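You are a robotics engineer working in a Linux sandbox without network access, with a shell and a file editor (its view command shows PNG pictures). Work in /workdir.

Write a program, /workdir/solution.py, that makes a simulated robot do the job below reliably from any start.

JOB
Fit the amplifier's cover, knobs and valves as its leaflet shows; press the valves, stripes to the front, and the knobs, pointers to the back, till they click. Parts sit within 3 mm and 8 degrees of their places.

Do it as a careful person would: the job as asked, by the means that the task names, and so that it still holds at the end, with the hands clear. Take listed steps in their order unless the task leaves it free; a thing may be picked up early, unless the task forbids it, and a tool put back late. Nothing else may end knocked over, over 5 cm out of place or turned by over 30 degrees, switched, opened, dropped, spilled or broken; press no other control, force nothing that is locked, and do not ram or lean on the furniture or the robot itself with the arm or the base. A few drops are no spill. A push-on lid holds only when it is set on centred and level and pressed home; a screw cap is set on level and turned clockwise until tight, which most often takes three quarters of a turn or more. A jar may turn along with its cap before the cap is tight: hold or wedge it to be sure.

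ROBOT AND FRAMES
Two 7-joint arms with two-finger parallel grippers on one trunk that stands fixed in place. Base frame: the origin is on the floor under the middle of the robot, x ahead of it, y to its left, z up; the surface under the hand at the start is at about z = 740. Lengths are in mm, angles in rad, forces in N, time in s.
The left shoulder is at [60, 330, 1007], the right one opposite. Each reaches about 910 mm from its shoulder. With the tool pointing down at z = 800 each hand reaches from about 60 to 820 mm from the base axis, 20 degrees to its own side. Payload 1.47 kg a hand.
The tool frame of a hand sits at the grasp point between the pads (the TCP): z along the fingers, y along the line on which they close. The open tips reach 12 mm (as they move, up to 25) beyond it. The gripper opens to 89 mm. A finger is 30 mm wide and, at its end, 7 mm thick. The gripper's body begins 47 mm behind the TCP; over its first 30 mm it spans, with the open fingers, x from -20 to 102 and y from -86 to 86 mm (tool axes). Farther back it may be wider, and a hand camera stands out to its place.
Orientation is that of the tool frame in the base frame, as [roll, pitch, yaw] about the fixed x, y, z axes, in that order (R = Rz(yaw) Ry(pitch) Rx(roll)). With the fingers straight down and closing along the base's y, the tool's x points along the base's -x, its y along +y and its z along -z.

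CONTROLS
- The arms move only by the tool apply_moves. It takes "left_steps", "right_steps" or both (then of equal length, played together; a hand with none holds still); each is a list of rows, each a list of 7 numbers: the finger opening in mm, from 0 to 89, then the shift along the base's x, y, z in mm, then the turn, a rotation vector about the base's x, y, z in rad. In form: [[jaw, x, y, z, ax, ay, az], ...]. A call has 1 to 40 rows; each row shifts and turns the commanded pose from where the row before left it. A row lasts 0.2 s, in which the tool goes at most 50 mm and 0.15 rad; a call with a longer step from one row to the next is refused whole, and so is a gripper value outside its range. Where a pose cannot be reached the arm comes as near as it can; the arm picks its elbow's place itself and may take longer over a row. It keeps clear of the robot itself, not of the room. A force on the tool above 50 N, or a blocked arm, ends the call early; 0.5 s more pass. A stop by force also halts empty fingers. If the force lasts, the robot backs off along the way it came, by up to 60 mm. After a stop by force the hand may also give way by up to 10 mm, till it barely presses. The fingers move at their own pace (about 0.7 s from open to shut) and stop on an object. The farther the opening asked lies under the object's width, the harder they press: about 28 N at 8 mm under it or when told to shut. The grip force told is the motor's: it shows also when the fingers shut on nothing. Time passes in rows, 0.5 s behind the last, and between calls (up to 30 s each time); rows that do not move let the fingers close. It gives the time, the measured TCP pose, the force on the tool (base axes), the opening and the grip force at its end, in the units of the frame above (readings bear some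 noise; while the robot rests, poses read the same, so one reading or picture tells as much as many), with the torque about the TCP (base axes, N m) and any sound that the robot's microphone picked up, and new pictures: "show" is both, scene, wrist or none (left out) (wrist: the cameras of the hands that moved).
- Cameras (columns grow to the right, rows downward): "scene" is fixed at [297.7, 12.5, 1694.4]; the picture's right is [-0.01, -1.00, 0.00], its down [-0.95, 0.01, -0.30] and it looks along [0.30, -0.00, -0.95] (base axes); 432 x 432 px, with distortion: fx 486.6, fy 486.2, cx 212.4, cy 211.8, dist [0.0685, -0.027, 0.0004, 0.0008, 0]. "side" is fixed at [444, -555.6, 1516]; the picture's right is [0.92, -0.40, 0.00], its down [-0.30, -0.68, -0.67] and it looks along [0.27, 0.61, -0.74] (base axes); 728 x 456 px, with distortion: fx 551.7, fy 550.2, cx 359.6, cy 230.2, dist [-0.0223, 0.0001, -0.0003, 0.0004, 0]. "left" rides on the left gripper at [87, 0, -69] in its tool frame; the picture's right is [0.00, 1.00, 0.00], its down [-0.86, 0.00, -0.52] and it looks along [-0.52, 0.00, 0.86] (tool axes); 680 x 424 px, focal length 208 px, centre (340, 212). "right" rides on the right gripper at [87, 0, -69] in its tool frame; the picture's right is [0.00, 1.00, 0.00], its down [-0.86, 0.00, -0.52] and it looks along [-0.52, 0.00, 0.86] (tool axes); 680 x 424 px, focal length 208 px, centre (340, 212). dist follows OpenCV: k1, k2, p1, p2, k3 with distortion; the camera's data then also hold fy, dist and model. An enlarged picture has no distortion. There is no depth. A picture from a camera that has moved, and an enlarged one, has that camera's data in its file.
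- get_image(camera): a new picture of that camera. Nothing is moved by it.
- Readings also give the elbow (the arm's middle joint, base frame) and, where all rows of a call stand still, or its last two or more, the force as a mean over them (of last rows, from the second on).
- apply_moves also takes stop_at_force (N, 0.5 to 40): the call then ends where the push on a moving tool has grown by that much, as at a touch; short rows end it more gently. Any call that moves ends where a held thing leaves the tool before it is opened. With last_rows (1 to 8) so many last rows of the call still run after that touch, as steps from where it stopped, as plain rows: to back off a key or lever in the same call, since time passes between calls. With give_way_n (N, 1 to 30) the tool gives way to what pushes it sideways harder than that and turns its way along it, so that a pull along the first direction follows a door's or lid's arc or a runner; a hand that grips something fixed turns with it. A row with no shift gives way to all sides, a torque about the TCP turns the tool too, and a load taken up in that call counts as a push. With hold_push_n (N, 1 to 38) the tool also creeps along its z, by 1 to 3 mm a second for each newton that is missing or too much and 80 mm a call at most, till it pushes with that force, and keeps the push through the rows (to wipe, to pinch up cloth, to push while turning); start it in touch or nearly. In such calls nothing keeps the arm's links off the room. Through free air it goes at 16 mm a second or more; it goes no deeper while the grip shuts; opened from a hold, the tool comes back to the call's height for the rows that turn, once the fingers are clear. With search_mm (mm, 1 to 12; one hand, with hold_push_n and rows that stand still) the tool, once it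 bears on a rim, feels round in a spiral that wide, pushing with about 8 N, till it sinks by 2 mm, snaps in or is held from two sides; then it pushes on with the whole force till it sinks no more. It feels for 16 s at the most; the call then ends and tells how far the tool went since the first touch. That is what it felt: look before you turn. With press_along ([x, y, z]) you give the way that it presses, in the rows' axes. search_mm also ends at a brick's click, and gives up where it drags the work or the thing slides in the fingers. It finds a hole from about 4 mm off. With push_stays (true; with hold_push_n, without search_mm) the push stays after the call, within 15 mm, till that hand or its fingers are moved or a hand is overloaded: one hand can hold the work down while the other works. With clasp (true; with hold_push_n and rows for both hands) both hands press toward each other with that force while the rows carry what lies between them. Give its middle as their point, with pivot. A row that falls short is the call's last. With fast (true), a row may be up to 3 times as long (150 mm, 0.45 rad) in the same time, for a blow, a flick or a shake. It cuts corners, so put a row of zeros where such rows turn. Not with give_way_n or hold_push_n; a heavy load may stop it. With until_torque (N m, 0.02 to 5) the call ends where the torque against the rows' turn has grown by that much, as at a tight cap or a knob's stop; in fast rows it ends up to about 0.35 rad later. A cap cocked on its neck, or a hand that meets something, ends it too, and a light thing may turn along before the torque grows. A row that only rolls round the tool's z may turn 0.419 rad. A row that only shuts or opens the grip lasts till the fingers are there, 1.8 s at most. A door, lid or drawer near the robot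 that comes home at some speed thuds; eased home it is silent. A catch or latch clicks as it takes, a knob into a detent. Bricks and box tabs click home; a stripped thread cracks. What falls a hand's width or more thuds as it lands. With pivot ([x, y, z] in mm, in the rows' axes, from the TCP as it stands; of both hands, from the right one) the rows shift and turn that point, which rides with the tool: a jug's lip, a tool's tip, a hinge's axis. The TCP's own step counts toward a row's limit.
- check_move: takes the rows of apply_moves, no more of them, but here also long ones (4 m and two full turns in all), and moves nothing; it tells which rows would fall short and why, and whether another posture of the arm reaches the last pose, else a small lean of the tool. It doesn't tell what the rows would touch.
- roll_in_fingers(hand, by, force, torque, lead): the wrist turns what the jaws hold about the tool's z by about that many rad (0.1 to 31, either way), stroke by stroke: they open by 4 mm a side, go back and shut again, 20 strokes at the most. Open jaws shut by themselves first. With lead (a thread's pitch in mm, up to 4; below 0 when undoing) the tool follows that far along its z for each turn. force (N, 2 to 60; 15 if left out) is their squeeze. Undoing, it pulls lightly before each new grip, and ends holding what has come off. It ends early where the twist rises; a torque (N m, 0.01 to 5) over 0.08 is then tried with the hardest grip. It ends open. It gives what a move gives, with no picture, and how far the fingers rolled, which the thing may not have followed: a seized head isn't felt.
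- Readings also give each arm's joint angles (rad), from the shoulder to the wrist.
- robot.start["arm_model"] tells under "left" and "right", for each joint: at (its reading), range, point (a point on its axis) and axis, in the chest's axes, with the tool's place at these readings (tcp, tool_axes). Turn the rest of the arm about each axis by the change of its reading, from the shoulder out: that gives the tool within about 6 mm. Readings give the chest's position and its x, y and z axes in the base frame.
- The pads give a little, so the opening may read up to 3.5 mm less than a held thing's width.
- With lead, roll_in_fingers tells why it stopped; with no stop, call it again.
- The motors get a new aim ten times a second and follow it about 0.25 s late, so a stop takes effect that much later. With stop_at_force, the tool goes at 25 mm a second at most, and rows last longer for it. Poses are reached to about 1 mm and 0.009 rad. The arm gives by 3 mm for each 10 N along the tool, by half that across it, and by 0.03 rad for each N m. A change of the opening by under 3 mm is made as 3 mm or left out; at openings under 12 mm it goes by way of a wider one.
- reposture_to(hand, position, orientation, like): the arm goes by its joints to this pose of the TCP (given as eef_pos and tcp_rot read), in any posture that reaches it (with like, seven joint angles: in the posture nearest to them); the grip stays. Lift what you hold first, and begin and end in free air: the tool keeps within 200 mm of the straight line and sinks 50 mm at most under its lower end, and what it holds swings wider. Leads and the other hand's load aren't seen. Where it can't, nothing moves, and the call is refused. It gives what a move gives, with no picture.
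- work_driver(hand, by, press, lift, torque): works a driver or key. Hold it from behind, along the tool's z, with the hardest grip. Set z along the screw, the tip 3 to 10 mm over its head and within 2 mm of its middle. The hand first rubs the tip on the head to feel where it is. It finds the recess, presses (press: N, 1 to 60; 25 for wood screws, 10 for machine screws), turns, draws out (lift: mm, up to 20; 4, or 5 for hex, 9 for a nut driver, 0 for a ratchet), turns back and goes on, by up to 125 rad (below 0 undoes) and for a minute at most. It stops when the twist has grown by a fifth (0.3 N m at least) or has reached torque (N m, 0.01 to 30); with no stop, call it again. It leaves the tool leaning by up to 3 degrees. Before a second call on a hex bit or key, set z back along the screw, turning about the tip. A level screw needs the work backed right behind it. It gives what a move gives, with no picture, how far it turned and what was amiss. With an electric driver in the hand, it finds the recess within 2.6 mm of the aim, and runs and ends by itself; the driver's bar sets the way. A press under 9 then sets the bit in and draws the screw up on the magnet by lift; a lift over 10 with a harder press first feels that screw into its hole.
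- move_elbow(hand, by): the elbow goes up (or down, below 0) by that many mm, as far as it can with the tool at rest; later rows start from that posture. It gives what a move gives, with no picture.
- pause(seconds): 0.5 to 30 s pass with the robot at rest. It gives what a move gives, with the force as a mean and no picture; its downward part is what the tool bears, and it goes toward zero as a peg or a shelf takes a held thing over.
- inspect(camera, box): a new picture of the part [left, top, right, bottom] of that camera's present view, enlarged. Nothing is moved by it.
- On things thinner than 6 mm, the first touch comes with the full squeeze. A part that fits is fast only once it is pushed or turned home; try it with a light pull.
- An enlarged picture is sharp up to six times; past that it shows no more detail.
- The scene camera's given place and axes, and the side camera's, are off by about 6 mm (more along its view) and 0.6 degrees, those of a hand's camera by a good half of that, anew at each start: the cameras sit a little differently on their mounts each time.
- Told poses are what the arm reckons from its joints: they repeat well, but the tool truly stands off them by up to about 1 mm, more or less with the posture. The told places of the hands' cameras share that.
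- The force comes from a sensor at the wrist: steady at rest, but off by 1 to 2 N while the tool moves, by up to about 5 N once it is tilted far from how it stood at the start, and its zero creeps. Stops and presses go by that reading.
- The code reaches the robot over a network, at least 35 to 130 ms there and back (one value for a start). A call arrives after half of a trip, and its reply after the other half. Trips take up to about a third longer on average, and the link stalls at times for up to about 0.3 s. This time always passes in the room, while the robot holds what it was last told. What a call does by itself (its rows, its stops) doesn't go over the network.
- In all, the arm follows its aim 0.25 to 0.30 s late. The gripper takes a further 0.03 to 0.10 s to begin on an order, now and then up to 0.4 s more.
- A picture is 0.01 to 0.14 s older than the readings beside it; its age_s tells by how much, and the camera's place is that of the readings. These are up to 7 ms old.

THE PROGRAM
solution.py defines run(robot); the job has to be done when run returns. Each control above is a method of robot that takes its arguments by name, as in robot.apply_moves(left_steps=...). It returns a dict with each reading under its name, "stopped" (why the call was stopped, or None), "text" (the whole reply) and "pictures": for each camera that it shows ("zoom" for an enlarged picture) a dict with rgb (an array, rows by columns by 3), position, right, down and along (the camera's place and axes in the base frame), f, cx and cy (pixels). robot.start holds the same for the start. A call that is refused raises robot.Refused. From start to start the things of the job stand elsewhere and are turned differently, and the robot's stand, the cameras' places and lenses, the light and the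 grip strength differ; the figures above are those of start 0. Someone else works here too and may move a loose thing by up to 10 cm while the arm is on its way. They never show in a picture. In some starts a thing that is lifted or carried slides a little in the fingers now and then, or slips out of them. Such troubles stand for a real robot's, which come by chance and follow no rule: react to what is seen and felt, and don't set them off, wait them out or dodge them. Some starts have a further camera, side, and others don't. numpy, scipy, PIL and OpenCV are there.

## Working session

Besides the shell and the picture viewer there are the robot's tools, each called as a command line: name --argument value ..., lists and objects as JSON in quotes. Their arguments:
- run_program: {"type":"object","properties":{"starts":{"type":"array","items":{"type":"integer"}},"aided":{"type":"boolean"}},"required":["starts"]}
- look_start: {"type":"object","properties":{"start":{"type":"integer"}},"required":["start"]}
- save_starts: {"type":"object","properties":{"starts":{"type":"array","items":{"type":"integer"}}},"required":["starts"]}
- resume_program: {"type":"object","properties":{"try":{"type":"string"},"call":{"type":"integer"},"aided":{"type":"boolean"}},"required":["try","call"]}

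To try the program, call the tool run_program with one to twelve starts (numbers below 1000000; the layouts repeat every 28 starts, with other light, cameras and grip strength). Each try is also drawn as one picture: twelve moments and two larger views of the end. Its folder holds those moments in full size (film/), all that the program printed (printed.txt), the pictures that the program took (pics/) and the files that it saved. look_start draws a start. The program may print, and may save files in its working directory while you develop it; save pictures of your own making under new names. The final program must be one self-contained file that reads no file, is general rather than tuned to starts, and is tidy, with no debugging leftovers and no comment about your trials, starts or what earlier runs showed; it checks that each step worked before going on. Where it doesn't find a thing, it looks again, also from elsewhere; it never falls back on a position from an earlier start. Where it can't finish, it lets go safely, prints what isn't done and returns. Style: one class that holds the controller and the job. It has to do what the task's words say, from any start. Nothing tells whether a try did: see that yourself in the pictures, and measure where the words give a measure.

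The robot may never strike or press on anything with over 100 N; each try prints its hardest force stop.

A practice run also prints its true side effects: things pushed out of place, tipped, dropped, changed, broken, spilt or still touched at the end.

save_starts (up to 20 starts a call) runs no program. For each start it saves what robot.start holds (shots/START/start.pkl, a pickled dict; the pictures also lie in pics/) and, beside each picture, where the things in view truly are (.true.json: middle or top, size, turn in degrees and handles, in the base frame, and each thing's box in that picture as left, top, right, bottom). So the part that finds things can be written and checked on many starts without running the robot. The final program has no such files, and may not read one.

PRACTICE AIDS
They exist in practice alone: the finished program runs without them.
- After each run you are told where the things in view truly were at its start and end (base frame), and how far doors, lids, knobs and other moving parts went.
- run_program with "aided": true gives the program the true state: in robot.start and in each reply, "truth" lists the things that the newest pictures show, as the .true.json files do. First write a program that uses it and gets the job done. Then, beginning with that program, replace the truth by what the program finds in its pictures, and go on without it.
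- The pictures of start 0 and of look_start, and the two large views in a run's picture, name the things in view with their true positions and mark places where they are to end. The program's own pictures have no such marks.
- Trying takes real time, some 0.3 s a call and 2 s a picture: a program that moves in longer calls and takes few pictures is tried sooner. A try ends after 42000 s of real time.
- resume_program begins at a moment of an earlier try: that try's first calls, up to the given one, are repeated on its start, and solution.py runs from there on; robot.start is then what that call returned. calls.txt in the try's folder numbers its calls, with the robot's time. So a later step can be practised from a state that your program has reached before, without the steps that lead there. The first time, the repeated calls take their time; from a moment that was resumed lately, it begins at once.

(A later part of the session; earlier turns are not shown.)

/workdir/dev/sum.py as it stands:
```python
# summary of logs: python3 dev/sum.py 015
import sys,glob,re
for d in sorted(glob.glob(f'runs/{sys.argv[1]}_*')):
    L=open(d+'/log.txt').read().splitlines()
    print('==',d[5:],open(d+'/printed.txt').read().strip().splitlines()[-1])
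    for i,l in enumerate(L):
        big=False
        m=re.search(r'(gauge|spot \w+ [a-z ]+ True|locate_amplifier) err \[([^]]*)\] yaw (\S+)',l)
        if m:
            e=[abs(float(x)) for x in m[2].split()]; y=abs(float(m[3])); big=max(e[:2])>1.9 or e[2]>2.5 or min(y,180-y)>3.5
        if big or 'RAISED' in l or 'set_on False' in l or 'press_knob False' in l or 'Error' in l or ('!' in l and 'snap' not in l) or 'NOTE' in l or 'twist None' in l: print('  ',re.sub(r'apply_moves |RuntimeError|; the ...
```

run_program --starts '[16,17,18,19,20,21,22,23,24,25,26,27]' --aided true

```text
start 16: the program ran to its end; ended at 646 s after 452 calls; force stops 0; side effects: none; picture: runs/024_start16/film.png
truly, at the start (base frame, mm): valve amplifier middle [513.0, 3.0, 783.0], turned -172.0 degrees; transformer cover middle [738.0, 8.0, 763.0], turned -71.0 degrees; large valve middle [701.0, 163.0, 790.0], turned -63.0 degrees; large valve middle [555.0, 196.0, 790.0], turned -158.0 degrees; rectifier valve middle [628.0, 180.0, 782.0], turned -133.0 degrees; small valve middle [656.0, -142.0, 777.0], turned -36.0 degrees; small valve middle [596.0, -146.0, 777.0], turned -121.0 degrees; control knob middle [737.0, -102.0, 749.0], turned -45.0 degrees; control knob middle [487.0, -155.0, 749.0], turned -50.0 degrees; long valve holder middle [628.0, 180.0, 748.0], turned -103.0 degrees; gauze panel middle [562.0, -350.0, 787.0], turned -90.0 degrees; gauze panel middle [604.0, -350.0, 787.0], turned -90.0 degrees; short valve holder middle [626.0, -144.0, 748.0], turned -86.0 degrees; gauze panel middle [646.0, -350.0, 787.0], turned -90.0 degrees; panel holder middle [625.0, -350.0, 748.0], turned -90.0 degrees; gauze panel middle [688.0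, -350.0, 787.0], turned -90.0 degrees
truly, at the end (base frame, mm): valve amplifier middle [513.0, 3.0, 783.0], turned -172.0 degrees; transformer cover middle [518.0, -33.0, 807.0], turned 8.0 degrees; large valve middle [578.0, -19.0, 829.0], turned -172.0 degrees; large valve middle [455.0, -35.0, 829.0], turned -172.0 degrees; rectifier valve middle [507.0, 44.0, 821.0], turned -171.0 degrees; small valve middle [550.0, 26.0, 817.0], turned -172.0 degrees; small valve middle [471.0, 15.0, 817.0], turned -172.0 degrees; control knob middle [576.0, 58.0, 793.0], turned -170.0 degrees; control knob middle [437.0, 39.0, 793.0], turned -173.0 degrees; thumb nut middle [519.0, -470.0, 748.0], turned -90.0 degrees; thumb nut middle [519.0, -540.0, 748.0], turned -90.0 degrees; gauze panel middle [562.0, -350.0, 787.0], turned -90.0 degrees; gauze panel middle [604.0, -350.0, 787.0], turned -90.0 degrees; cheese safe frame middle [628.0, -505.0, 797.0], turned -90.0 degrees; gauze panel middle [646.0, -350.0, 787.0], turned -90.0 degrees; panel holder middle [625.0, -350.0, 748.0], turned -90.0 degrees
The amplifier is complete.
filled 8 calls 452 t 646.3

start 17: the program ran to its end; ended at 639 s after 472 calls; force stops 0; side effects: none; picture: runs/024_start17/film.png
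truly, at the start (base frame, mm): valve amplifier middle [578.0, -85.0, 783.0], turned -78.0 degrees; transformer cover middle [726.0, -258.0, 763.0], turned 125.0 degrees; large valve middle [659.0, 102.0, 790.0], turned -39.0 degrees; large valve middle [511.0, 73.0, 790.0], turned -134.0 degrees; rectifier valve middle [585.0, 87.0, 782.0], turned -109.0 degrees; small valve middle [533.0, -233.0, 777.0], turned -41.0 degrees; small valve middle [473.0, -232.0, 777.0], turned -126.0 degrees; control knob middle [631.0, -234.0, 749.0], turned -105.0 degrees; control knob middle [474.0, -304.0, 749.0], turned 1.0 degrees; gauze panel middle [562.0, -450.0, 787.0], turned -90.0 degrees; short valve holder middle [503.0, -232.0, 748.0], turned -91.0 degrees; gauze panel middle [604.0, -450.0, 787.0], turned -90.0 degrees; gauze panel middle [646.0, -450.0, 787.0], turned -90.0 degrees; gauze panel middle [688.0, -450.0, 787.0], turned -90.0 degrees; panel holder middle [625.0, -450.0, 748.0], turned -90.0 degrees; long valve holder middle [585.0, 87.0, 748.0], turned -79.0 degrees
truly, at the end (base frame, mm): valve amplifier middle [578.0, -85.0, 783.0], turned -78.0 degrees; transformer cover middle [614.0, -78.0, 807.0], turned 102.0 degrees; large valve middle [595.0, -18.0, 829.0], turned -79.0 degrees; large valve middle [620.0, -140.0, 829.0], turned -78.0 degrees; rectifier valve middle [537.0, -94.0, 821.0], turned -78.0 degrees; small valve middle [553.0, -50.0, 817.0], turned -79.0 degrees; small valve middle [569.0, -128.0, 817.0], turned -78.0 degrees; control knob middle [519.0, -26.0, 793.0], turned -79.0 degrees; control knob middle [547.0, -163.0, 793.0], turned -79.0 degrees; gauze panel middle [562.0, -450.0, 787.0], turned -90.0 degrees; thumb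 nut middle [519.0, -570.0, 748.0], turned -90.0 degrees; gauze panel middle [604.0, -450.0, 787.0], turned -90.0 degrees; thumb nut middle [519.0, -640.0, 748.0], turned -90.0 degrees; gauze panel middle [646.0, -450.0, 787.0], turned -90.0 degrees; panel holder middle [625.0, -450.0, 748.0], turned -90.0 degrees; cheese safe frame middle [628.0, -605.0, 797.0], turned -90.0 degrees
The amplifier is complete.
filled 8 calls 472 t 638.9

start 18: the program ran to its end; ended at 702 s after 460 calls; force stops 0; side effects: none; picture: runs/024_start18/film.png
truly, at the start (base frame, mm): valve amplifier middle [583.0, 2.0, 783.0], turned 6.0 degrees; transformer cover middle [748.0, -87.0, 763.0], turned -159.0 degrees; large valve middle [651.0, 151.0, 790.0], turned -63.0 degrees; large valve middle [504.0, 184.0, 790.0], turned -158.0 degrees; rectifier valve middle [577.0, 167.0, 782.0], turned -133.0 degrees; small valve middle [655.0, -119.0, 777.0], turned -39.0 degrees; small valve middle [595.0, -121.0, 777.0], turned -124.0 degrees; control knob middle [732.0, -176.0, 749.0], turned -95.0 degrees; control knob middle [584.0, -246.0, 749.0], turned -26.0 degrees; gauze panel middle [562.0, -350.0, 787.0], turned -90.0 degrees; gauze panel middle [604.0, -350.0, 787.0], turned -90.0 degrees; short valve holder middle [625.0, -120.0, 748.0], turned -89.0 degrees; long valve holder middle [577.0, 167.0, 748.0], turned -103.0 degrees; gauze panel middle [646.0, -350.0, 787.0], turned -90.0 degrees; panel holder middle [625.0, -350.0, 748.0], turned -90.0 degrees; gauze panel middle [688.0, -350.0, 787.0], turned -90.0 degrees
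truly, at the end (base frame, mm): valve amplifier middle [583.0, 2.0, 783.0], turned 6.0 degrees; transformer cover middle [580.0, 38.0, 807.0], turned -174.0 degrees; large valve middle [642.0, 38.0, 829.0], turned 6.0 degrees; large valve middle [518.0, 25.0, 829.0], turned 6.0 degrees; rectifier valve middle [587.0, -40.0, 821.0], turned 6.0 degrees; small valve middle [545.0, -20.0, 817.0], turned 5.0 degrees; small valve middle [624.0, -12.0, 817.0], turned 5.0 degrees; control knob middle [518.0, -51.0, 793.0], turned 6.0 degrees; control knob middle [657.0, -37.0, 793.0], turned 5.0 degrees; thumb nut middle [519.0, -470.0, 748.0], turned -90.0 degrees; thumb nut middle [519.0, -540.0, 748.0], turned -90.0 degrees; gauze panel middle [562.0, -350.0, 787.0], turned -90.0 degrees; gauze panel middle [604.0, -350.0, 787.0], turned -90.0 degrees; cheese safe frame middle [628.0, -505.0, 797.0], turned -90.0 degrees; gauze panel middle [646.0, -350.0, 787.0], turned -90.0 degrees; panel holder middle [625.0, -350.0, 748.0], turned -90.0 degrees
The amplifier is complete.
filled 8 calls 460 t 701.5

start 19: the program ran to its end; ended at 731 s after 477 calls; force stops 0; side effects: none; picture: runs/024_start19/film.png
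truly, at the start (base frame, mm): valve amplifier middle [552.0, 15.0, 783.0], turned 154.0 degrees; transformer cover middle [750.0, 82.0, 763.0], turned -84.0 degrees; large valve middle [751.0, 178.0, 790.0], turned -59.0 degrees; large valve middle [603.0, 202.0, 790.0], turned -154.0 degrees; rectifier valve middle [677.0, 190.0, 782.0], turned -129.0 degrees; small valve middle [779.0, -44.0, 777.0], turned -10.0 degrees; small valve middle [727.0, -74.0, 777.0], turned -95.0 degrees; control knob middle [672.0, -190.0, 749.0], turned -88.0 degrees; control knob middle [594.0, -249.0, 749.0], turned -31.0 degrees; gauze panel middle [612.0, -350.0, 787.0], turned -90.0 degrees; long valve holder middle [677.0, 190.0, 748.0], turned -99.0 degrees; gauze panel middle [654.0, -350.0, 787.0], turned -90.0 degrees; gauze panel middle [696.0, -350.0, 787.0], turned -90.0 degrees; panel holder middle [675.0, -350.0, 748.0], turned -90.0 degrees; thumb nut middle [569.0, -470.0, 748.0], turned -90.0 degrees; gauze panel middle [738.0, -350.0, 787.0], turned -90.0 degrees
truly, at the end (base frame, mm): valve amplifier middle [552.0, 15.0, 783.0], turned 154.0 degrees; transformer cover middle [537.0, -18.0, 807.0], turned -26.0 degrees; large valve middle [483.0, 15.0, 829.0], turned 155.0 degrees; large valve middle [595.0, -39.0, 829.0], turned 154.0 degrees; rectifier valve middle [570.0, 52.0, 821.0], turned 155.0 degrees; small valve middle [524.0, 49.0, 817.0], turned 155.0 degrees; small valve middle [596.0, 14.0, 817.0], turned 156.0 degrees; control knob middle [509.0, 87.0, 793.0], turned 153.0 degrees; control knob middle [635.0, 26.0, 793.0], turned 153.0 degrees; thumb nut middle [569.0, -470.0, 748.0], turned -90.0 degrees; thumb nut middle [569.0, -540.0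, 748.0], turned -90.0 degrees; gauze panel middle [612.0, -350.0, 787.0], turned -90.0 degrees; gauze panel middle [654.0, -350.0, 787.0], turned -90.0 degrees; cheese safe frame middle [678.0, -505.0, 797.0], turned -90.0 degrees; gauze panel middle [696.0, -350.0, 787.0], turned -90.0 degrees; panel holder middle [675.0, -350.0, 748.0], turned -90.0 degrees
The amplifier is complete.
filled 8 calls 477 t 730.6

start 20: the program ran to its end; ended at 675 s after 473 calls; force stops 0; side effects: none; picture: runs/024_start20/film.png
truly, at the start (base frame, mm): valve amplifier middle [524.0, -33.0, 783.0], turned 150.0 degrees; transformer cover middle [783.0, -159.0, 763.0], turned -37.0 degrees; large valve middle [754.0, 153.0, 790.0], turned -41.0 degrees; large valve middle [606.0, 130.0, 790.0], turned -136.0 degrees; rectifier valve middle [680.0, 141.0, 782.0], turned -111.0 degrees; small valve middle [707.0, -204.0, 777.0], turned -47.0 degrees; small valve middle [648.0, -196.0, 777.0], turned -132.0 degrees; control knob middle [641.0, -295.0, 749.0], turned -163.0 degrees; control knob middle [545.0, -225.0, 749.0], turned -39.0 degrees; gauze panel middle [612.0, -400.0, 787.0], turned -90.0 degrees; gauze panel middle [654.0, -400.0, 787.0], turned -90.0 degrees; gauze panel middle [696.0, -400.0, 787.0], turned -90.0 degrees; gauze panel middle [738.0, -400.0, 787.0], turned -90.0 degrees; short valve holder middle [678.0, -200.0, 748.0], turned -97.0 degrees; panel holder middle [675.0, -400.0, 748.0], turned -90.0 degrees; thumb nut middle [569.0, -520.0, 748.0], turned -90.0 degrees
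truly, at the end (base frame, mm): valve amplifier middle [524.0, -33.0, 783.0], turned 150.0 degrees; transformer cover middle [507.0, -64.0, 807.0], turned -29.0 degrees; large valve middle [455.0, -28.0, 829.0], turned 151.0 degrees; large valve middle [563.0, -90.0, 829.0], turned 151.0 degrees; rectifier valve middle [545.0, 3.0, 821.0], turned 151.0 degrees; small valve middle [498.0, 2.0, 817.0], turned 150.0 degrees; small valve middle [568.0, -37.0, 817.0], turned 150.0 degrees; control knob middle [608.0, -28.0, 793.0], turned 151.0 degrees; control knob middle [486.0, 41.0, 793.0], turned 151.0 degrees; thumb nut middle [569.0, -520.0, 748.0], turned -90.0 degrees; thumb nut middle [569.0, -590.0, 748.0], turned -90.0 degrees; gauze panel middle [612.0, -400.0, 787.0], turned -90.0 degrees; gauze panel middle [654.0, -400.0, 787.0], turned -90.0 degrees; cheese safe frame middle [678.0, -555.0, 797.0], turned -90.0 degrees; gauze panel middle [696.0, -400.0, 787.0], turned -90.0 degrees; panel holder middle [675.0, -400.0, 748.0], turned -90.0 degrees
The amplifier is complete.
filled 8 calls 473 t 674.8

start 21: the program ran to its end; ended at 638 s after 256 calls; force stops 0; side effects: none; picture: runs/024_start21/film.png
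truly, at the start (base frame, mm): valve amplifier middle [598.0, -14.0, 783.0], turned -169.0 degrees; transformer cover middle [777.0, -6.0, 763.0], turned -6.0 degrees; large valve middle [619.0, 147.0, 790.0], turned -58.0 degrees; large valve middle [470.0, 167.0, 790.0], turned -153.0 degrees; rectifier valve middle [544.0, 157.0, 782.0], turned -128.0 degrees; small valve middle [564.0, -156.0, 777.0], turned -41.0 degrees; small valve middle [504.0, -154.0, 777.0], turned -126.0 degrees; control knob middle [696.0, -188.0, 749.0], turned -135.0 degrees; control knob middle [683.0, -241.0, 749.0], turned -36.0 degrees; short valve holder middle [534.0, -155.0, 748.0], turned -91.0 degrees; gauze panel middle [562.0, -350.0, 787.0], turned -90.0 degrees; gauze panel middle [604.0, -350.0, 787.0], turned -90.0 degrees; gauze panel middle [646.0, -350.0, 787.0], turned -90.0 degrees; panel holder middle [625.0, -350.0, 748.0], turned -90.0 degrees; gauze panel middle [688.0, -350.0, 787.0], turned -90.0 degrees; long valve holder middle [544.0, 157.0, 748.0], turned -98.0 degrees
truly, at the end (base frame, mm): valve amplifier middle [598.0, -14.0, 783.0], turned -169.0 degrees; transformer cover middle [777.0, -6.0, 763.0], turned -6.0 degrees; large valve middle [619.0, 147.0, 790.0], turned -58.0 degrees; large valve middle [470.0, 167.0, 790.0], turned -153.0 degrees; rectifier valve middle [544.0, 157.0, 782.0], turned -128.0 degrees; small valve middle [564.0, -156.0, 777.0], turned -41.0 degrees; small valve middle [504.0, -154.0, 777.0], turned -126.0 degrees; control knob middle [696.0, -188.0, 749.0], turned -135.0 degrees; control knob middle [683.0, -241.0, 749.0], turned -36.0 degrees; thumb nut middle [519.0, -470.0, 748.0], turned -90.0 degrees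; thumb nut middle [519.0, -540.0, 748.0], turned -90.0 degrees; gauze panel middle [562.0, -350.0, 787.0], turned -90.0 degrees; gauze panel middle [604.0, -350.0, 787.0], turned -90.0 degrees; cheese safe frame middle [628.0, -505.0, 797.0], turned -90.0 degrees; gauze panel middle [646.0, -350.0, 787.0], turned -90.0 degrees; panel holder middle [625.0, -350.0, 748.0], turned -90.0 degrees
Interrupted: a cover isn't where it was seen.
Interrupted: a cover isn't where it was seen.
Interrupted: a cover isn't where it was seen.
Interrupted: a cover isn't where it was seen.
Interrupted: no cover is to be found.
Interrupted: no cover is to be found.
Interrupted: no cover is to be found.
Interrupted: a cover isn't where it was seen.
Not done: a cover isn't fitted; a knob isn't fitted; a knob isn't fitted; a large valve isn't fitted; a large valve isn't fitted; a small valve isn't fitted; a small valve isn't fitted; a rectifier valve isn't fitted.
filled 0 calls 256 t 637.8

start 22: the program ran to its end; ended at 801 s after 493 calls; force stops 0; side effects: none; picture: runs/024_start22/film.png
truly, at the start (base frame, mm): valve amplifier middle [619.0, 15.0, 783.0], turned -95.0 degrees; transformer cover middle [704.0, -156.0, 763.0], turned -156.0 degrees; large valve middle [701.0, 178.0, 790.0], turned -60.0 degrees; large valve middle [553.0, 204.0, 790.0], turned -155.0 degrees; rectifier valve middle [627.0, 191.0, 782.0], turned -130.0 degrees; small valve middle [619.0, -148.0, 777.0], turned -38.0 degrees; small valve middle [559.0, -150.0, 777.0], turned -123.0 degrees; control knob middle [673.0, -248.0, 749.0], turned -110.0 degrees; control knob middle [524.0, -243.0, 749.0], turned -67.0 degrees; gauze panel middle [562.0, -350.0, 787.0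], turned -90.0 degrees; gauze panel middle [604.0, -350.0, 787.0], turned -90.0 degrees; gauze panel middle [646.0, -350.0, 787.0], turned -90.0 degrees; gauze panel middle [688.0, -350.0, 787.0], turned -90.0 degrees; panel holder middle [625.0, -350.0, 748.0], turned -90.0 degrees; short valve holder middle [589.0, -149.0, 748.0], turned -88.0 degrees; thumb nut middle [519.0, -470.0, 748.0], turned -90.0 degrees
truly, at the end (base frame, mm): valve amplifier middle [619.0, 15.0, 783.0], turned -95.0 degrees; transformer cover middle [655.0, 12.0, 807.0], turned 85.0 degrees; large valve middle [643.0, -49.0, 829.0], turned -95.0 degrees; large valve middle [655.0, 74.0, 829.0], turned -96.0 degrees; rectifier valve middle [577.0, 19.0, 821.0], turned -95.0 degrees; small valve middle [598.0, -23.0, 817.0], turned -96.0 degrees; small valve middle [605.0, 57.0, 817.0], turned -95.0 degrees; control knob middle [567.0, -50.0, 793.0], turned -95.0 degrees; control knob middle [580.0, 89.0, 793.0], turned -95.0 degrees; thumb nut middle [519.0, -470.0, 748.0], turned -90.0 degrees; thumb nut middle [519.0, -540.0, 748.0], turned -90.0 degrees; gauze panel middle [562.0, -350.0, 787.0], turned -90.0 degrees; gauze panel middle [604.0, -350.0, 787.0], turned -90.0 degrees; cheese safe frame middle [628.0, -505.0, 797.0], turned -90.0 degrees; gauze panel middle [646.0, -350.0, 787.0], turned -90.0 degrees; panel holder middle [625.0, -350.0, 748.0], turned -90.0 degrees
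Interrupted: a knob isn't where it was seen.
The amplifier is complete.
filled 8 calls 493 t 801.3

start 23: the program ran to its end; ended at 621 s after 337 calls; force stops 0; side effects: va cover is still touched; picture: runs/024_start23/film.png
truly, at the start (base frame, mm): valve amplifier middle [590.0, -10.0, 783.0], turned 161.0 degrees; transformer cover middle [424.0, 15.0, 763.0], turned -15.0 degrees; large valve middle [621.0, 180.0, 790.0], turned -57.0 degrees; large valve middle [472.0, 199.0, 790.0], turned -152.0 degrees; rectifier valve middle [546.0, 189.0, 782.0], turned -127.0 degrees; small valve middle [647.0, -155.0, 777.0], turned -45.0 degrees; small valve middle [588.0, -149.0, 777.0], turned -130.0 degrees; control knob middle [604.0, -240.0, 749.0], turned -129.0 degrees; control knob middle [412.0, -212.0, 749.0], turned 62.0 degrees; long valve holder middle [546.0, 189.0, 748.0], turned -97.0 degrees; gauze panel middle [512.0, -350.0, 787.0], turned -90.0 degrees; short valve holder middle [618.0, -152.0, 748.0], turned -95.0 degrees; gauze panel middle [554.0, -350.0, 787.0], turned -90.0 degrees; gauze panel middle [596.0, -350.0, 787.0], turned -90.0 degrees; panel holder middle [575.0, -350.0, 748.0], turned -90.0 degrees
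truly, at the end (base frame, mm): valve amplifier middle [590.0, -10.0, 783.0], turned 161.0 degrees; transformer cover middle [474.0, 103.0, 765.0], turned -11.0 degrees; large valve middle [621.0, 180.0, 790.0], turned -57.0 degrees; large valve middle [472.0, 199.0, 790.0], turned -152.0 degrees; rectifier valve middle [546.0, 189.0, 782.0], turned -127.0 degrees; small valve middle [647.0, -155.0, 777.0], turned -45.0 degrees; small valve middle [588.0, -149.0, 777.0], turned -130.0 degrees; control knob middle [604.0, -240.0, 749.0], turned -129.0 degrees; control knob middle [412.0, -212.0, 749.0], turned 62.0 degrees; long valve holder middle [546.0, 189.0, 748.0], turned -97.0 degrees; short valve holder middle [618.0, -152.0, 748.0], turned -95.0 degrees; leaflet middle [832.0, -52.0, 873.0], turned -87.0 degrees
Interrupted: a cover isn't where it was seen.
Interrupted: a cover isn't where it was seen.
Interrupted: the cover didn't go into its seat.
CRASH
filled 0 calls 337 t 620.8

start 24: the program ran to its end; ended at 703 s after 467 calls; force stops 0; side effects: none; picture: runs/024_start24/film.png
truly, at the start (base frame, mm): valve amplifier middle [668.0, -21.0, 783.0], turned 11.0 degrees; transformer cover middle [442.0, -70.0, 763.0], turned -44.0 degrees; large valve middle [743.0, 166.0, 790.0], turned -40.0 degrees; large valve middle [595.0, 141.0, 790.0], turned -135.0 degrees; rectifier valve middle [669.0, 153.0, 782.0], turned -110.0 degrees; small valve middle [653.0, -143.0, 777.0], turned -31.0 degrees; small valve middle [594.0, -152.0, 777.0], turned -116.0 degrees; control knob middle [617.0, -222.0, 749.0], turned -130.0 degrees; control knob middle [471.0, -219.0, 749.0], turned -8.0 degrees; gauze panel middle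 [562.0, -350.0, 787.0], turned -90.0 degrees; gauze panel middle [604.0, -350.0, 787.0], turned -90.0 degrees; short valve holder middle [624.0, -148.0, 748.0], turned -81.0 degrees; gauze panel middle [646.0, -350.0, 787.0], turned -90.0 degrees; panel holder middle [625.0, -350.0, 748.0], turned -90.0 degrees; gauze panel middle [688.0, -350.0, 787.0], turned -90.0 degrees; thumb nut middle [519.0, -470.0, 748.0], turned -90.0 degrees
truly, at the end (base frame, mm): valve amplifier middle [668.0, -21.0, 783.0], turned 11.0 degrees; transformer cover middle [661.0, 15.0, 807.0], turned 11.0 degrees; large valve middle [722.0, 21.0, 829.0], turned 9.0 degrees; large valve middle [601.0, -4.0, 829.0], turned 13.0 degrees; rectifier valve middle [676.0, -62.0, 821.0], turned 9.0 degrees; small valve middle [632.0, -46.0, 817.0], turned 11.0 degrees; small valve middle [711.0, -30.0, 817.0], turned 12.0 degrees; control knob middle [746.0, -52.0, 793.0], turned 12.0 degrees; control knob middle [608.0, -80.0, 793.0], turned 11.0 degrees; thumb nut middle [519.0, -470.0, 748.0], turned -90.0 degrees; thumb nut middle [519.0, -540.0, 748.0], turned -90.0 degrees; gauze panel middle [562.0, -350.0, 787.0], turned -90.0 degrees; gauze panel middle [604.0, -350.0, 787.0], turned -90.0 degrees; cheese safe frame middle [628.0, -505.0, 797.0], turned -90.0 degrees; gauze panel middle [646.0, -350.0, 787.0], turned -90.0 degrees; panel holder middle [625.0, -350.0, 748.0], turned -90.0 degrees
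The amplifier is complete.
filled 8 calls 467 t 702.5

start 25: the program ran to its end; ended at 790 s after 499 calls; force stops 0; side effects: none; picture: runs/024_start25/film.png
truly, at the start (base frame, mm): valve amplifier middle [600.0, 23.0, 783.0], turned -4.0 degrees; transformer cover middle [774.0, -144.0, 763.0], turned 156.0 degrees; large valve middle [617.0, 193.0, 790.0], turned -39.0 degrees; large valve middle [470.0, 164.0, 790.0], turned -134.0 degrees; rectifier valve middle [544.0, 179.0, 782.0], turned -109.0 degrees; small valve middle [624.0, -129.0, 777.0], turned -30.0 degrees; small valve middle [565.0, -139.0, 777.0], turned -115.0 degrees; control knob middle [619.0, -211.0, 749.0], turned -112.0 degrees; control knob middle [502.0, -125.0, 749.0], turned -56.0 degrees; long valve holder middle [544.0, 179.0, 748.0], turned -79.0 degrees; gauze panel middle [562.0, -350.0, 787.0], turned -90.0 degrees; short valve holder middle [594.0, -134.0, 748.0], turned -80.0 degrees; gauze panel middle [604.0, -350.0, 787.0], turned -90.0 degrees; gauze panel middle [646.0, -350.0, 787.0], turned -90.0 degrees; panel holder middle [625.0, -350.0, 748.0], turned -90.0 degrees; gauze panel middle [688.0, -350.0, 787.0], turned -90.0 degrees
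truly, at the end (base frame, mm): valve amplifier middle [600.0, 23.0, 783.0], turned -4.0 degrees; transformer cover middle [603.0, 60.0, 807.0], turned 176.0 degrees; large valve middle [664.0, 49.0, 829.0], turned -4.0 degrees; large valve middle [541.0, 58.0, 829.0], turned -4.0 degrees; rectifier valve middle [597.0, -18.0, 821.0], turned -2.0 degrees; small valve middle [559.0, 9.0, 817.0], turned -5.0 degrees; small valve middle [639.0, 3.0, 817.0], turned -4.0 degrees; control knob middle [527.0, -17.0, 793.0], turned -4.0 degrees; control knob middle [667.0, -28.0, 793.0], turned -3.0 degrees; thumb nut middle [519.0, -470.0, 748.0], turned -90.0 degrees; thumb nut middle [519.0, -540.0, 748.0], turned -90.0 degrees; gauze panel middle [562.0, -350.0, 787.0], turned -90.0 degrees; gauze panel middle [604.0, -350.0, 787.0], turned -90.0 degrees; cheese safe frame middle [628.0, -505.0, 797.0], turned -90.0 degrees; gauze panel middle [646.0, -350.0, 787.0], turned -90.0 degrees; panel holder middle [625.0, -350.0, 748.0], turned -90.0 degrees
The amplifier is complete.
filled 8 calls 499 t 790.0

start 26: the program ran to its end; ended at 779 s after 488 calls; force stops 0; side effects: none; picture: runs/024_start26/film.png
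truly, at the start (base frame, mm): valve amplifier middle [620.0, 48.0, 783.0], turned -158.0 degrees; transformer cover middle [793.0, 51.0, 763.0], turned 1.0 degrees; large valve middle [687.0, 196.0, 790.0], turned -67.0 degrees; large valve middle [544.0, 239.0, 790.0], turned -162.0 degrees; rectifier valve middle [615.0, 217.0, 782.0], turned -137.0 degrees; small valve middle [649.0, -95.0, 777.0], turned -47.0 degrees; small valve middle [589.0, -88.0, 777.0], turned -132.0 degrees; control knob middle [785.0, -48.0, 749.0], turned -127.0 degrees; control knob middle [595.0, -165.0, 749.0], turned -41.0 degrees; long valve holder middle [615.0, 217.0, 748.0], turned -107.0 degrees; gauze panel middle [612.0, -300.0, 787.0], turned -90.0 degrees; short valve holder middle [619.0, -92.0, 748.0], turned -97.0 degrees; gauze panel middle [654.0, -300.0, 787.0], turned -90.0 degrees
truly, at the end (base frame, mm): valve amplifier middle [620.0, 48.0, 783.0], turned -158.0 degrees; transformer cover middle [634.0, 14.0, 807.0], turned 21.0 degrees; large valve middle [689.0, 43.0, 829.0], turned -158.0 degrees; large valve middle [574.0, -3.0, 829.0], turned -158.0 degrees; rectifier valve middle [605.0, 87.0, 821.0], turned -159.0 degrees; small valve middle [651.0, 79.0, 817.0], turned -158.0 degrees; small valve middle [576.0, 50.0, 817.0], turned -159.0 degrees; control knob middle [669.0, 116.0, 793.0], turned -159.0 degrees; control knob middle [538.0, 65.0, 793.0], turned -160.0 degrees; thumb nut middle [569.0, -490.0, 748.0], turned -90.0 degrees; thumb nut middle [569.0, -420.0, 748.0], turned -90.0 degrees; gauze panel middle [612.0, -300.0, 787.0], turned -90.0 degrees; cheese safe frame middle [678.0, -455.0, 797.0], turned -90.0 degrees; gauze panel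 middle [654.0, -300.0, 787.0], turned -90.0 degrees
Interrupted: a cover has moved.
The amplifier is complete.
filled 8 calls 488 t 778.7

start 27: the program ran to its end; ended at 735 s after 490 calls; force stops 0; side effects: none; picture: runs/024_start27/film.png
truly, at the start (base frame, mm): valve amplifier middle [676.0, 110.0, 783.0], turned -94.0 degrees; transformer cover middle [741.0, -160.0, 763.0], turned 105.0 degrees; large valve middle [558.0, 174.0, 790.0], turned -55.0 degrees; large valve middle [408.0, 187.0, 790.0], turned -150.0 degrees; rectifier valve middle [483.0, 181.0, 782.0], turned -125.0 degrees; small valve middle [498.0, 77.0, 777.0], turned -9.0 degrees; small valve middle [447.0, 46.0, 777.0], turned -94.0 degrees; control knob middle [721.0, -47.0, 749.0], turned 67.0 degrees; control knob middle [385.0, -11.0, 749.0], turned -51.0 degrees; long valve holder middle [483.0, 181.0, 748.0], turned -95.0 degrees; gauze panel middle [512.0, -250.0, 787.0], turned -90.0 degrees; short valve holder middle [472.0, 61.0, 748.0], turned -59.0 degrees; gauze panel middle [554.0, -250.0, 787.0], turned -90.0 degrees; gauze panel middle [596.0, -250.0, 787.0], turned -90.0 degrees; panel holder middle [575.0, -250.0, 748.0], turned -90.0 degrees; gauze panel middle [638.0, -250.0, 787.0], turned -90.0 degrees
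truly, at the end (base frame, mm): valve amplifier middle [676.0, 110.0, 783.0], turned -94.0 degrees; transformer cover middle [711.0, 108.0, 807.0], turned 86.0 degrees; large valve middle [710.0, 170.0, 829.0], turned -94.0 degrees; large valve middle [701.0, 46.0, 829.0], turned -94.0 degrees; rectifier valve middle [634.0, 113.0, 821.0], turned -93.0 degrees; small valve middle [655.0, 71.0, 817.0], turned -94.0 degrees; small valve middle [661.0, 151.0, 817.0], turned -94.0 degrees; control knob middle [635.0, 183.0, 793.0], turned -94.0 degrees; control knob middle [625.0, 43.0, 793.0], turned -94.0 degrees; thumb nut middle [469.0, -440.0, 748.0], turned -90.0 degrees; thumb nut middle [469.0, -370.0, 748.0], turned -90.0 degrees; cheese safe frame middle [578.0, -405.0, 797.0], turned -90.0 degrees; gauze panel middle [512.0, -250.0, 787.0], turned -90.0 degrees; gauze panel middle [554.0, -250.0, 787.0], turned -90.0 degrees; gauze panel middle [596.0, -250.0, 787.0], turned -90.0 degrees; panel holder middle [575.0, -250.0, 748.0], turned -90.0 degrees
Interrupted: a cover isn't where it was seen.
The amplifier is complete.
filled 8 calls 490 t 734.5
```

```bash
cd /workdir && wc -l src/*.py && python3 dev/sum.py 024 200 | grep -v "twist None" | grep -v "NOTE short"
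```

```text
  240 src/0_head.py
  163 src/1_arm.py
  161 src/2_plan.py
  283 src/3_see.py
  193 src/4_find.py
  323 src/5_job.py
 1363 total
== 024_start16 filled 8 calls 452 t 646.3
== 024_start17 filled 8 calls 472 t 638.9
== 024_start18 filled 8 calls 460 t 701.5
== 024_start19 filled 8 calls 477 t 730.6
   [172] set_on False  
== 024_start20 filled 8 calls 473 t 674.8
   [168] set_on False  
== 024_start21 filled 0 calls 256 t 637.8
   [30] spot RAISED ("a cover isn't where it was seen") q0.40
   [57] spot RAISED ("a cover isn't where it was seen") q0.43
   [73] spot RAISED ("a cover isn't where it was seen") q0.41
   [103] spot RAISED ("a cover isn't where it was seen") q0.40
   [252] spot RAISED ("a cover isn't where it was seen") q0.29
== 024_start22 filled 8 calls 493 t 801.3
   [82] spot RAISED ("a knob isn't where it was seen") q0.00
   [82] take RAISED ("a knob isn't where it was seen") q0.00
== 024_start23 filled 0 calls 337 t 620.8
   [44] spot right cover True err [ 287.6 -309.9    0.4] yaw -164.9 tilt 0/0 q0.46 
   [48] spot RAISED ("a cover isn't where it was seen") q0.30
   [48] take RAISED ("a cover isn't where it was seen") q0.30
   [104] spot RAISED ("a cover isn't where it was seen") q0.17
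   [104] take RAISED ("a cover isn't where it was seen") q0.17
   [170] set_on False  
   [194] set_on False  
   [208] set_on False  
   [234] set_on False  
   [254] set_on False  
   [269] set_on False  
   [284] set_on False  
   [310] set_on False  
   [337] set_down RAISED TypeError("<lambda>() got an unexpected keyword argument 'clicks'") q0.00
   TypeError: <lambda>() got an unexpected keyword argument 'clicks'
== 024_start24 filled 8 calls 467 t 702.5
== 024_start25 filled 8 calls 499 t 790.0
== 024_start26 filled 8 calls 488 t 778.7
   [27] locate_amplifier err [2.4 1.3 0. ] yaw -0.5 tilt 0/0 [622.44, 49.25] q0.94 
   [30] spot left cover True err [4.1 1.1 0.4] yaw 179.8 tilt 0/0 q0.51 
   [34] take RAISED ('a cover has moved') q0.00
== 024_start27 filled 8 calls 490 t 734.5
   [30] spot right cover True err [ 2.  -0.9  0.4] yaw 0.3 tilt 0/0 q0.84 
   [34] spot RAISED ("a cover isn't where it was seen") q0.08
   [34] take RAISED ("a cover isn't where it was seen") q0.08
   [457] gauge err [2.1 0.8 0.6] yaw -0.6 tilt 0/0 change [-0.6  0.  -0.  -0.  -0.3  0.1] w26.0 q0.92 
   [458] locate_amplifier err [2.4 0.1 0. ] yaw 0.0 tilt 0/0 [678.42, 110.11] q0.91 
   [460] gauge err [ 2.9  0.3 -0.1] yaw -1.4 tilt 0/0 change [ 0.2 -0.2 -0.1  0.4  0.   0.7] w26.0 q0.89 
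   [461] locate_amplifier err [ 2.6 -0.4  0. ] yaw -0.0 tilt 0/0 [678.58, 109.61] q0.89 
```

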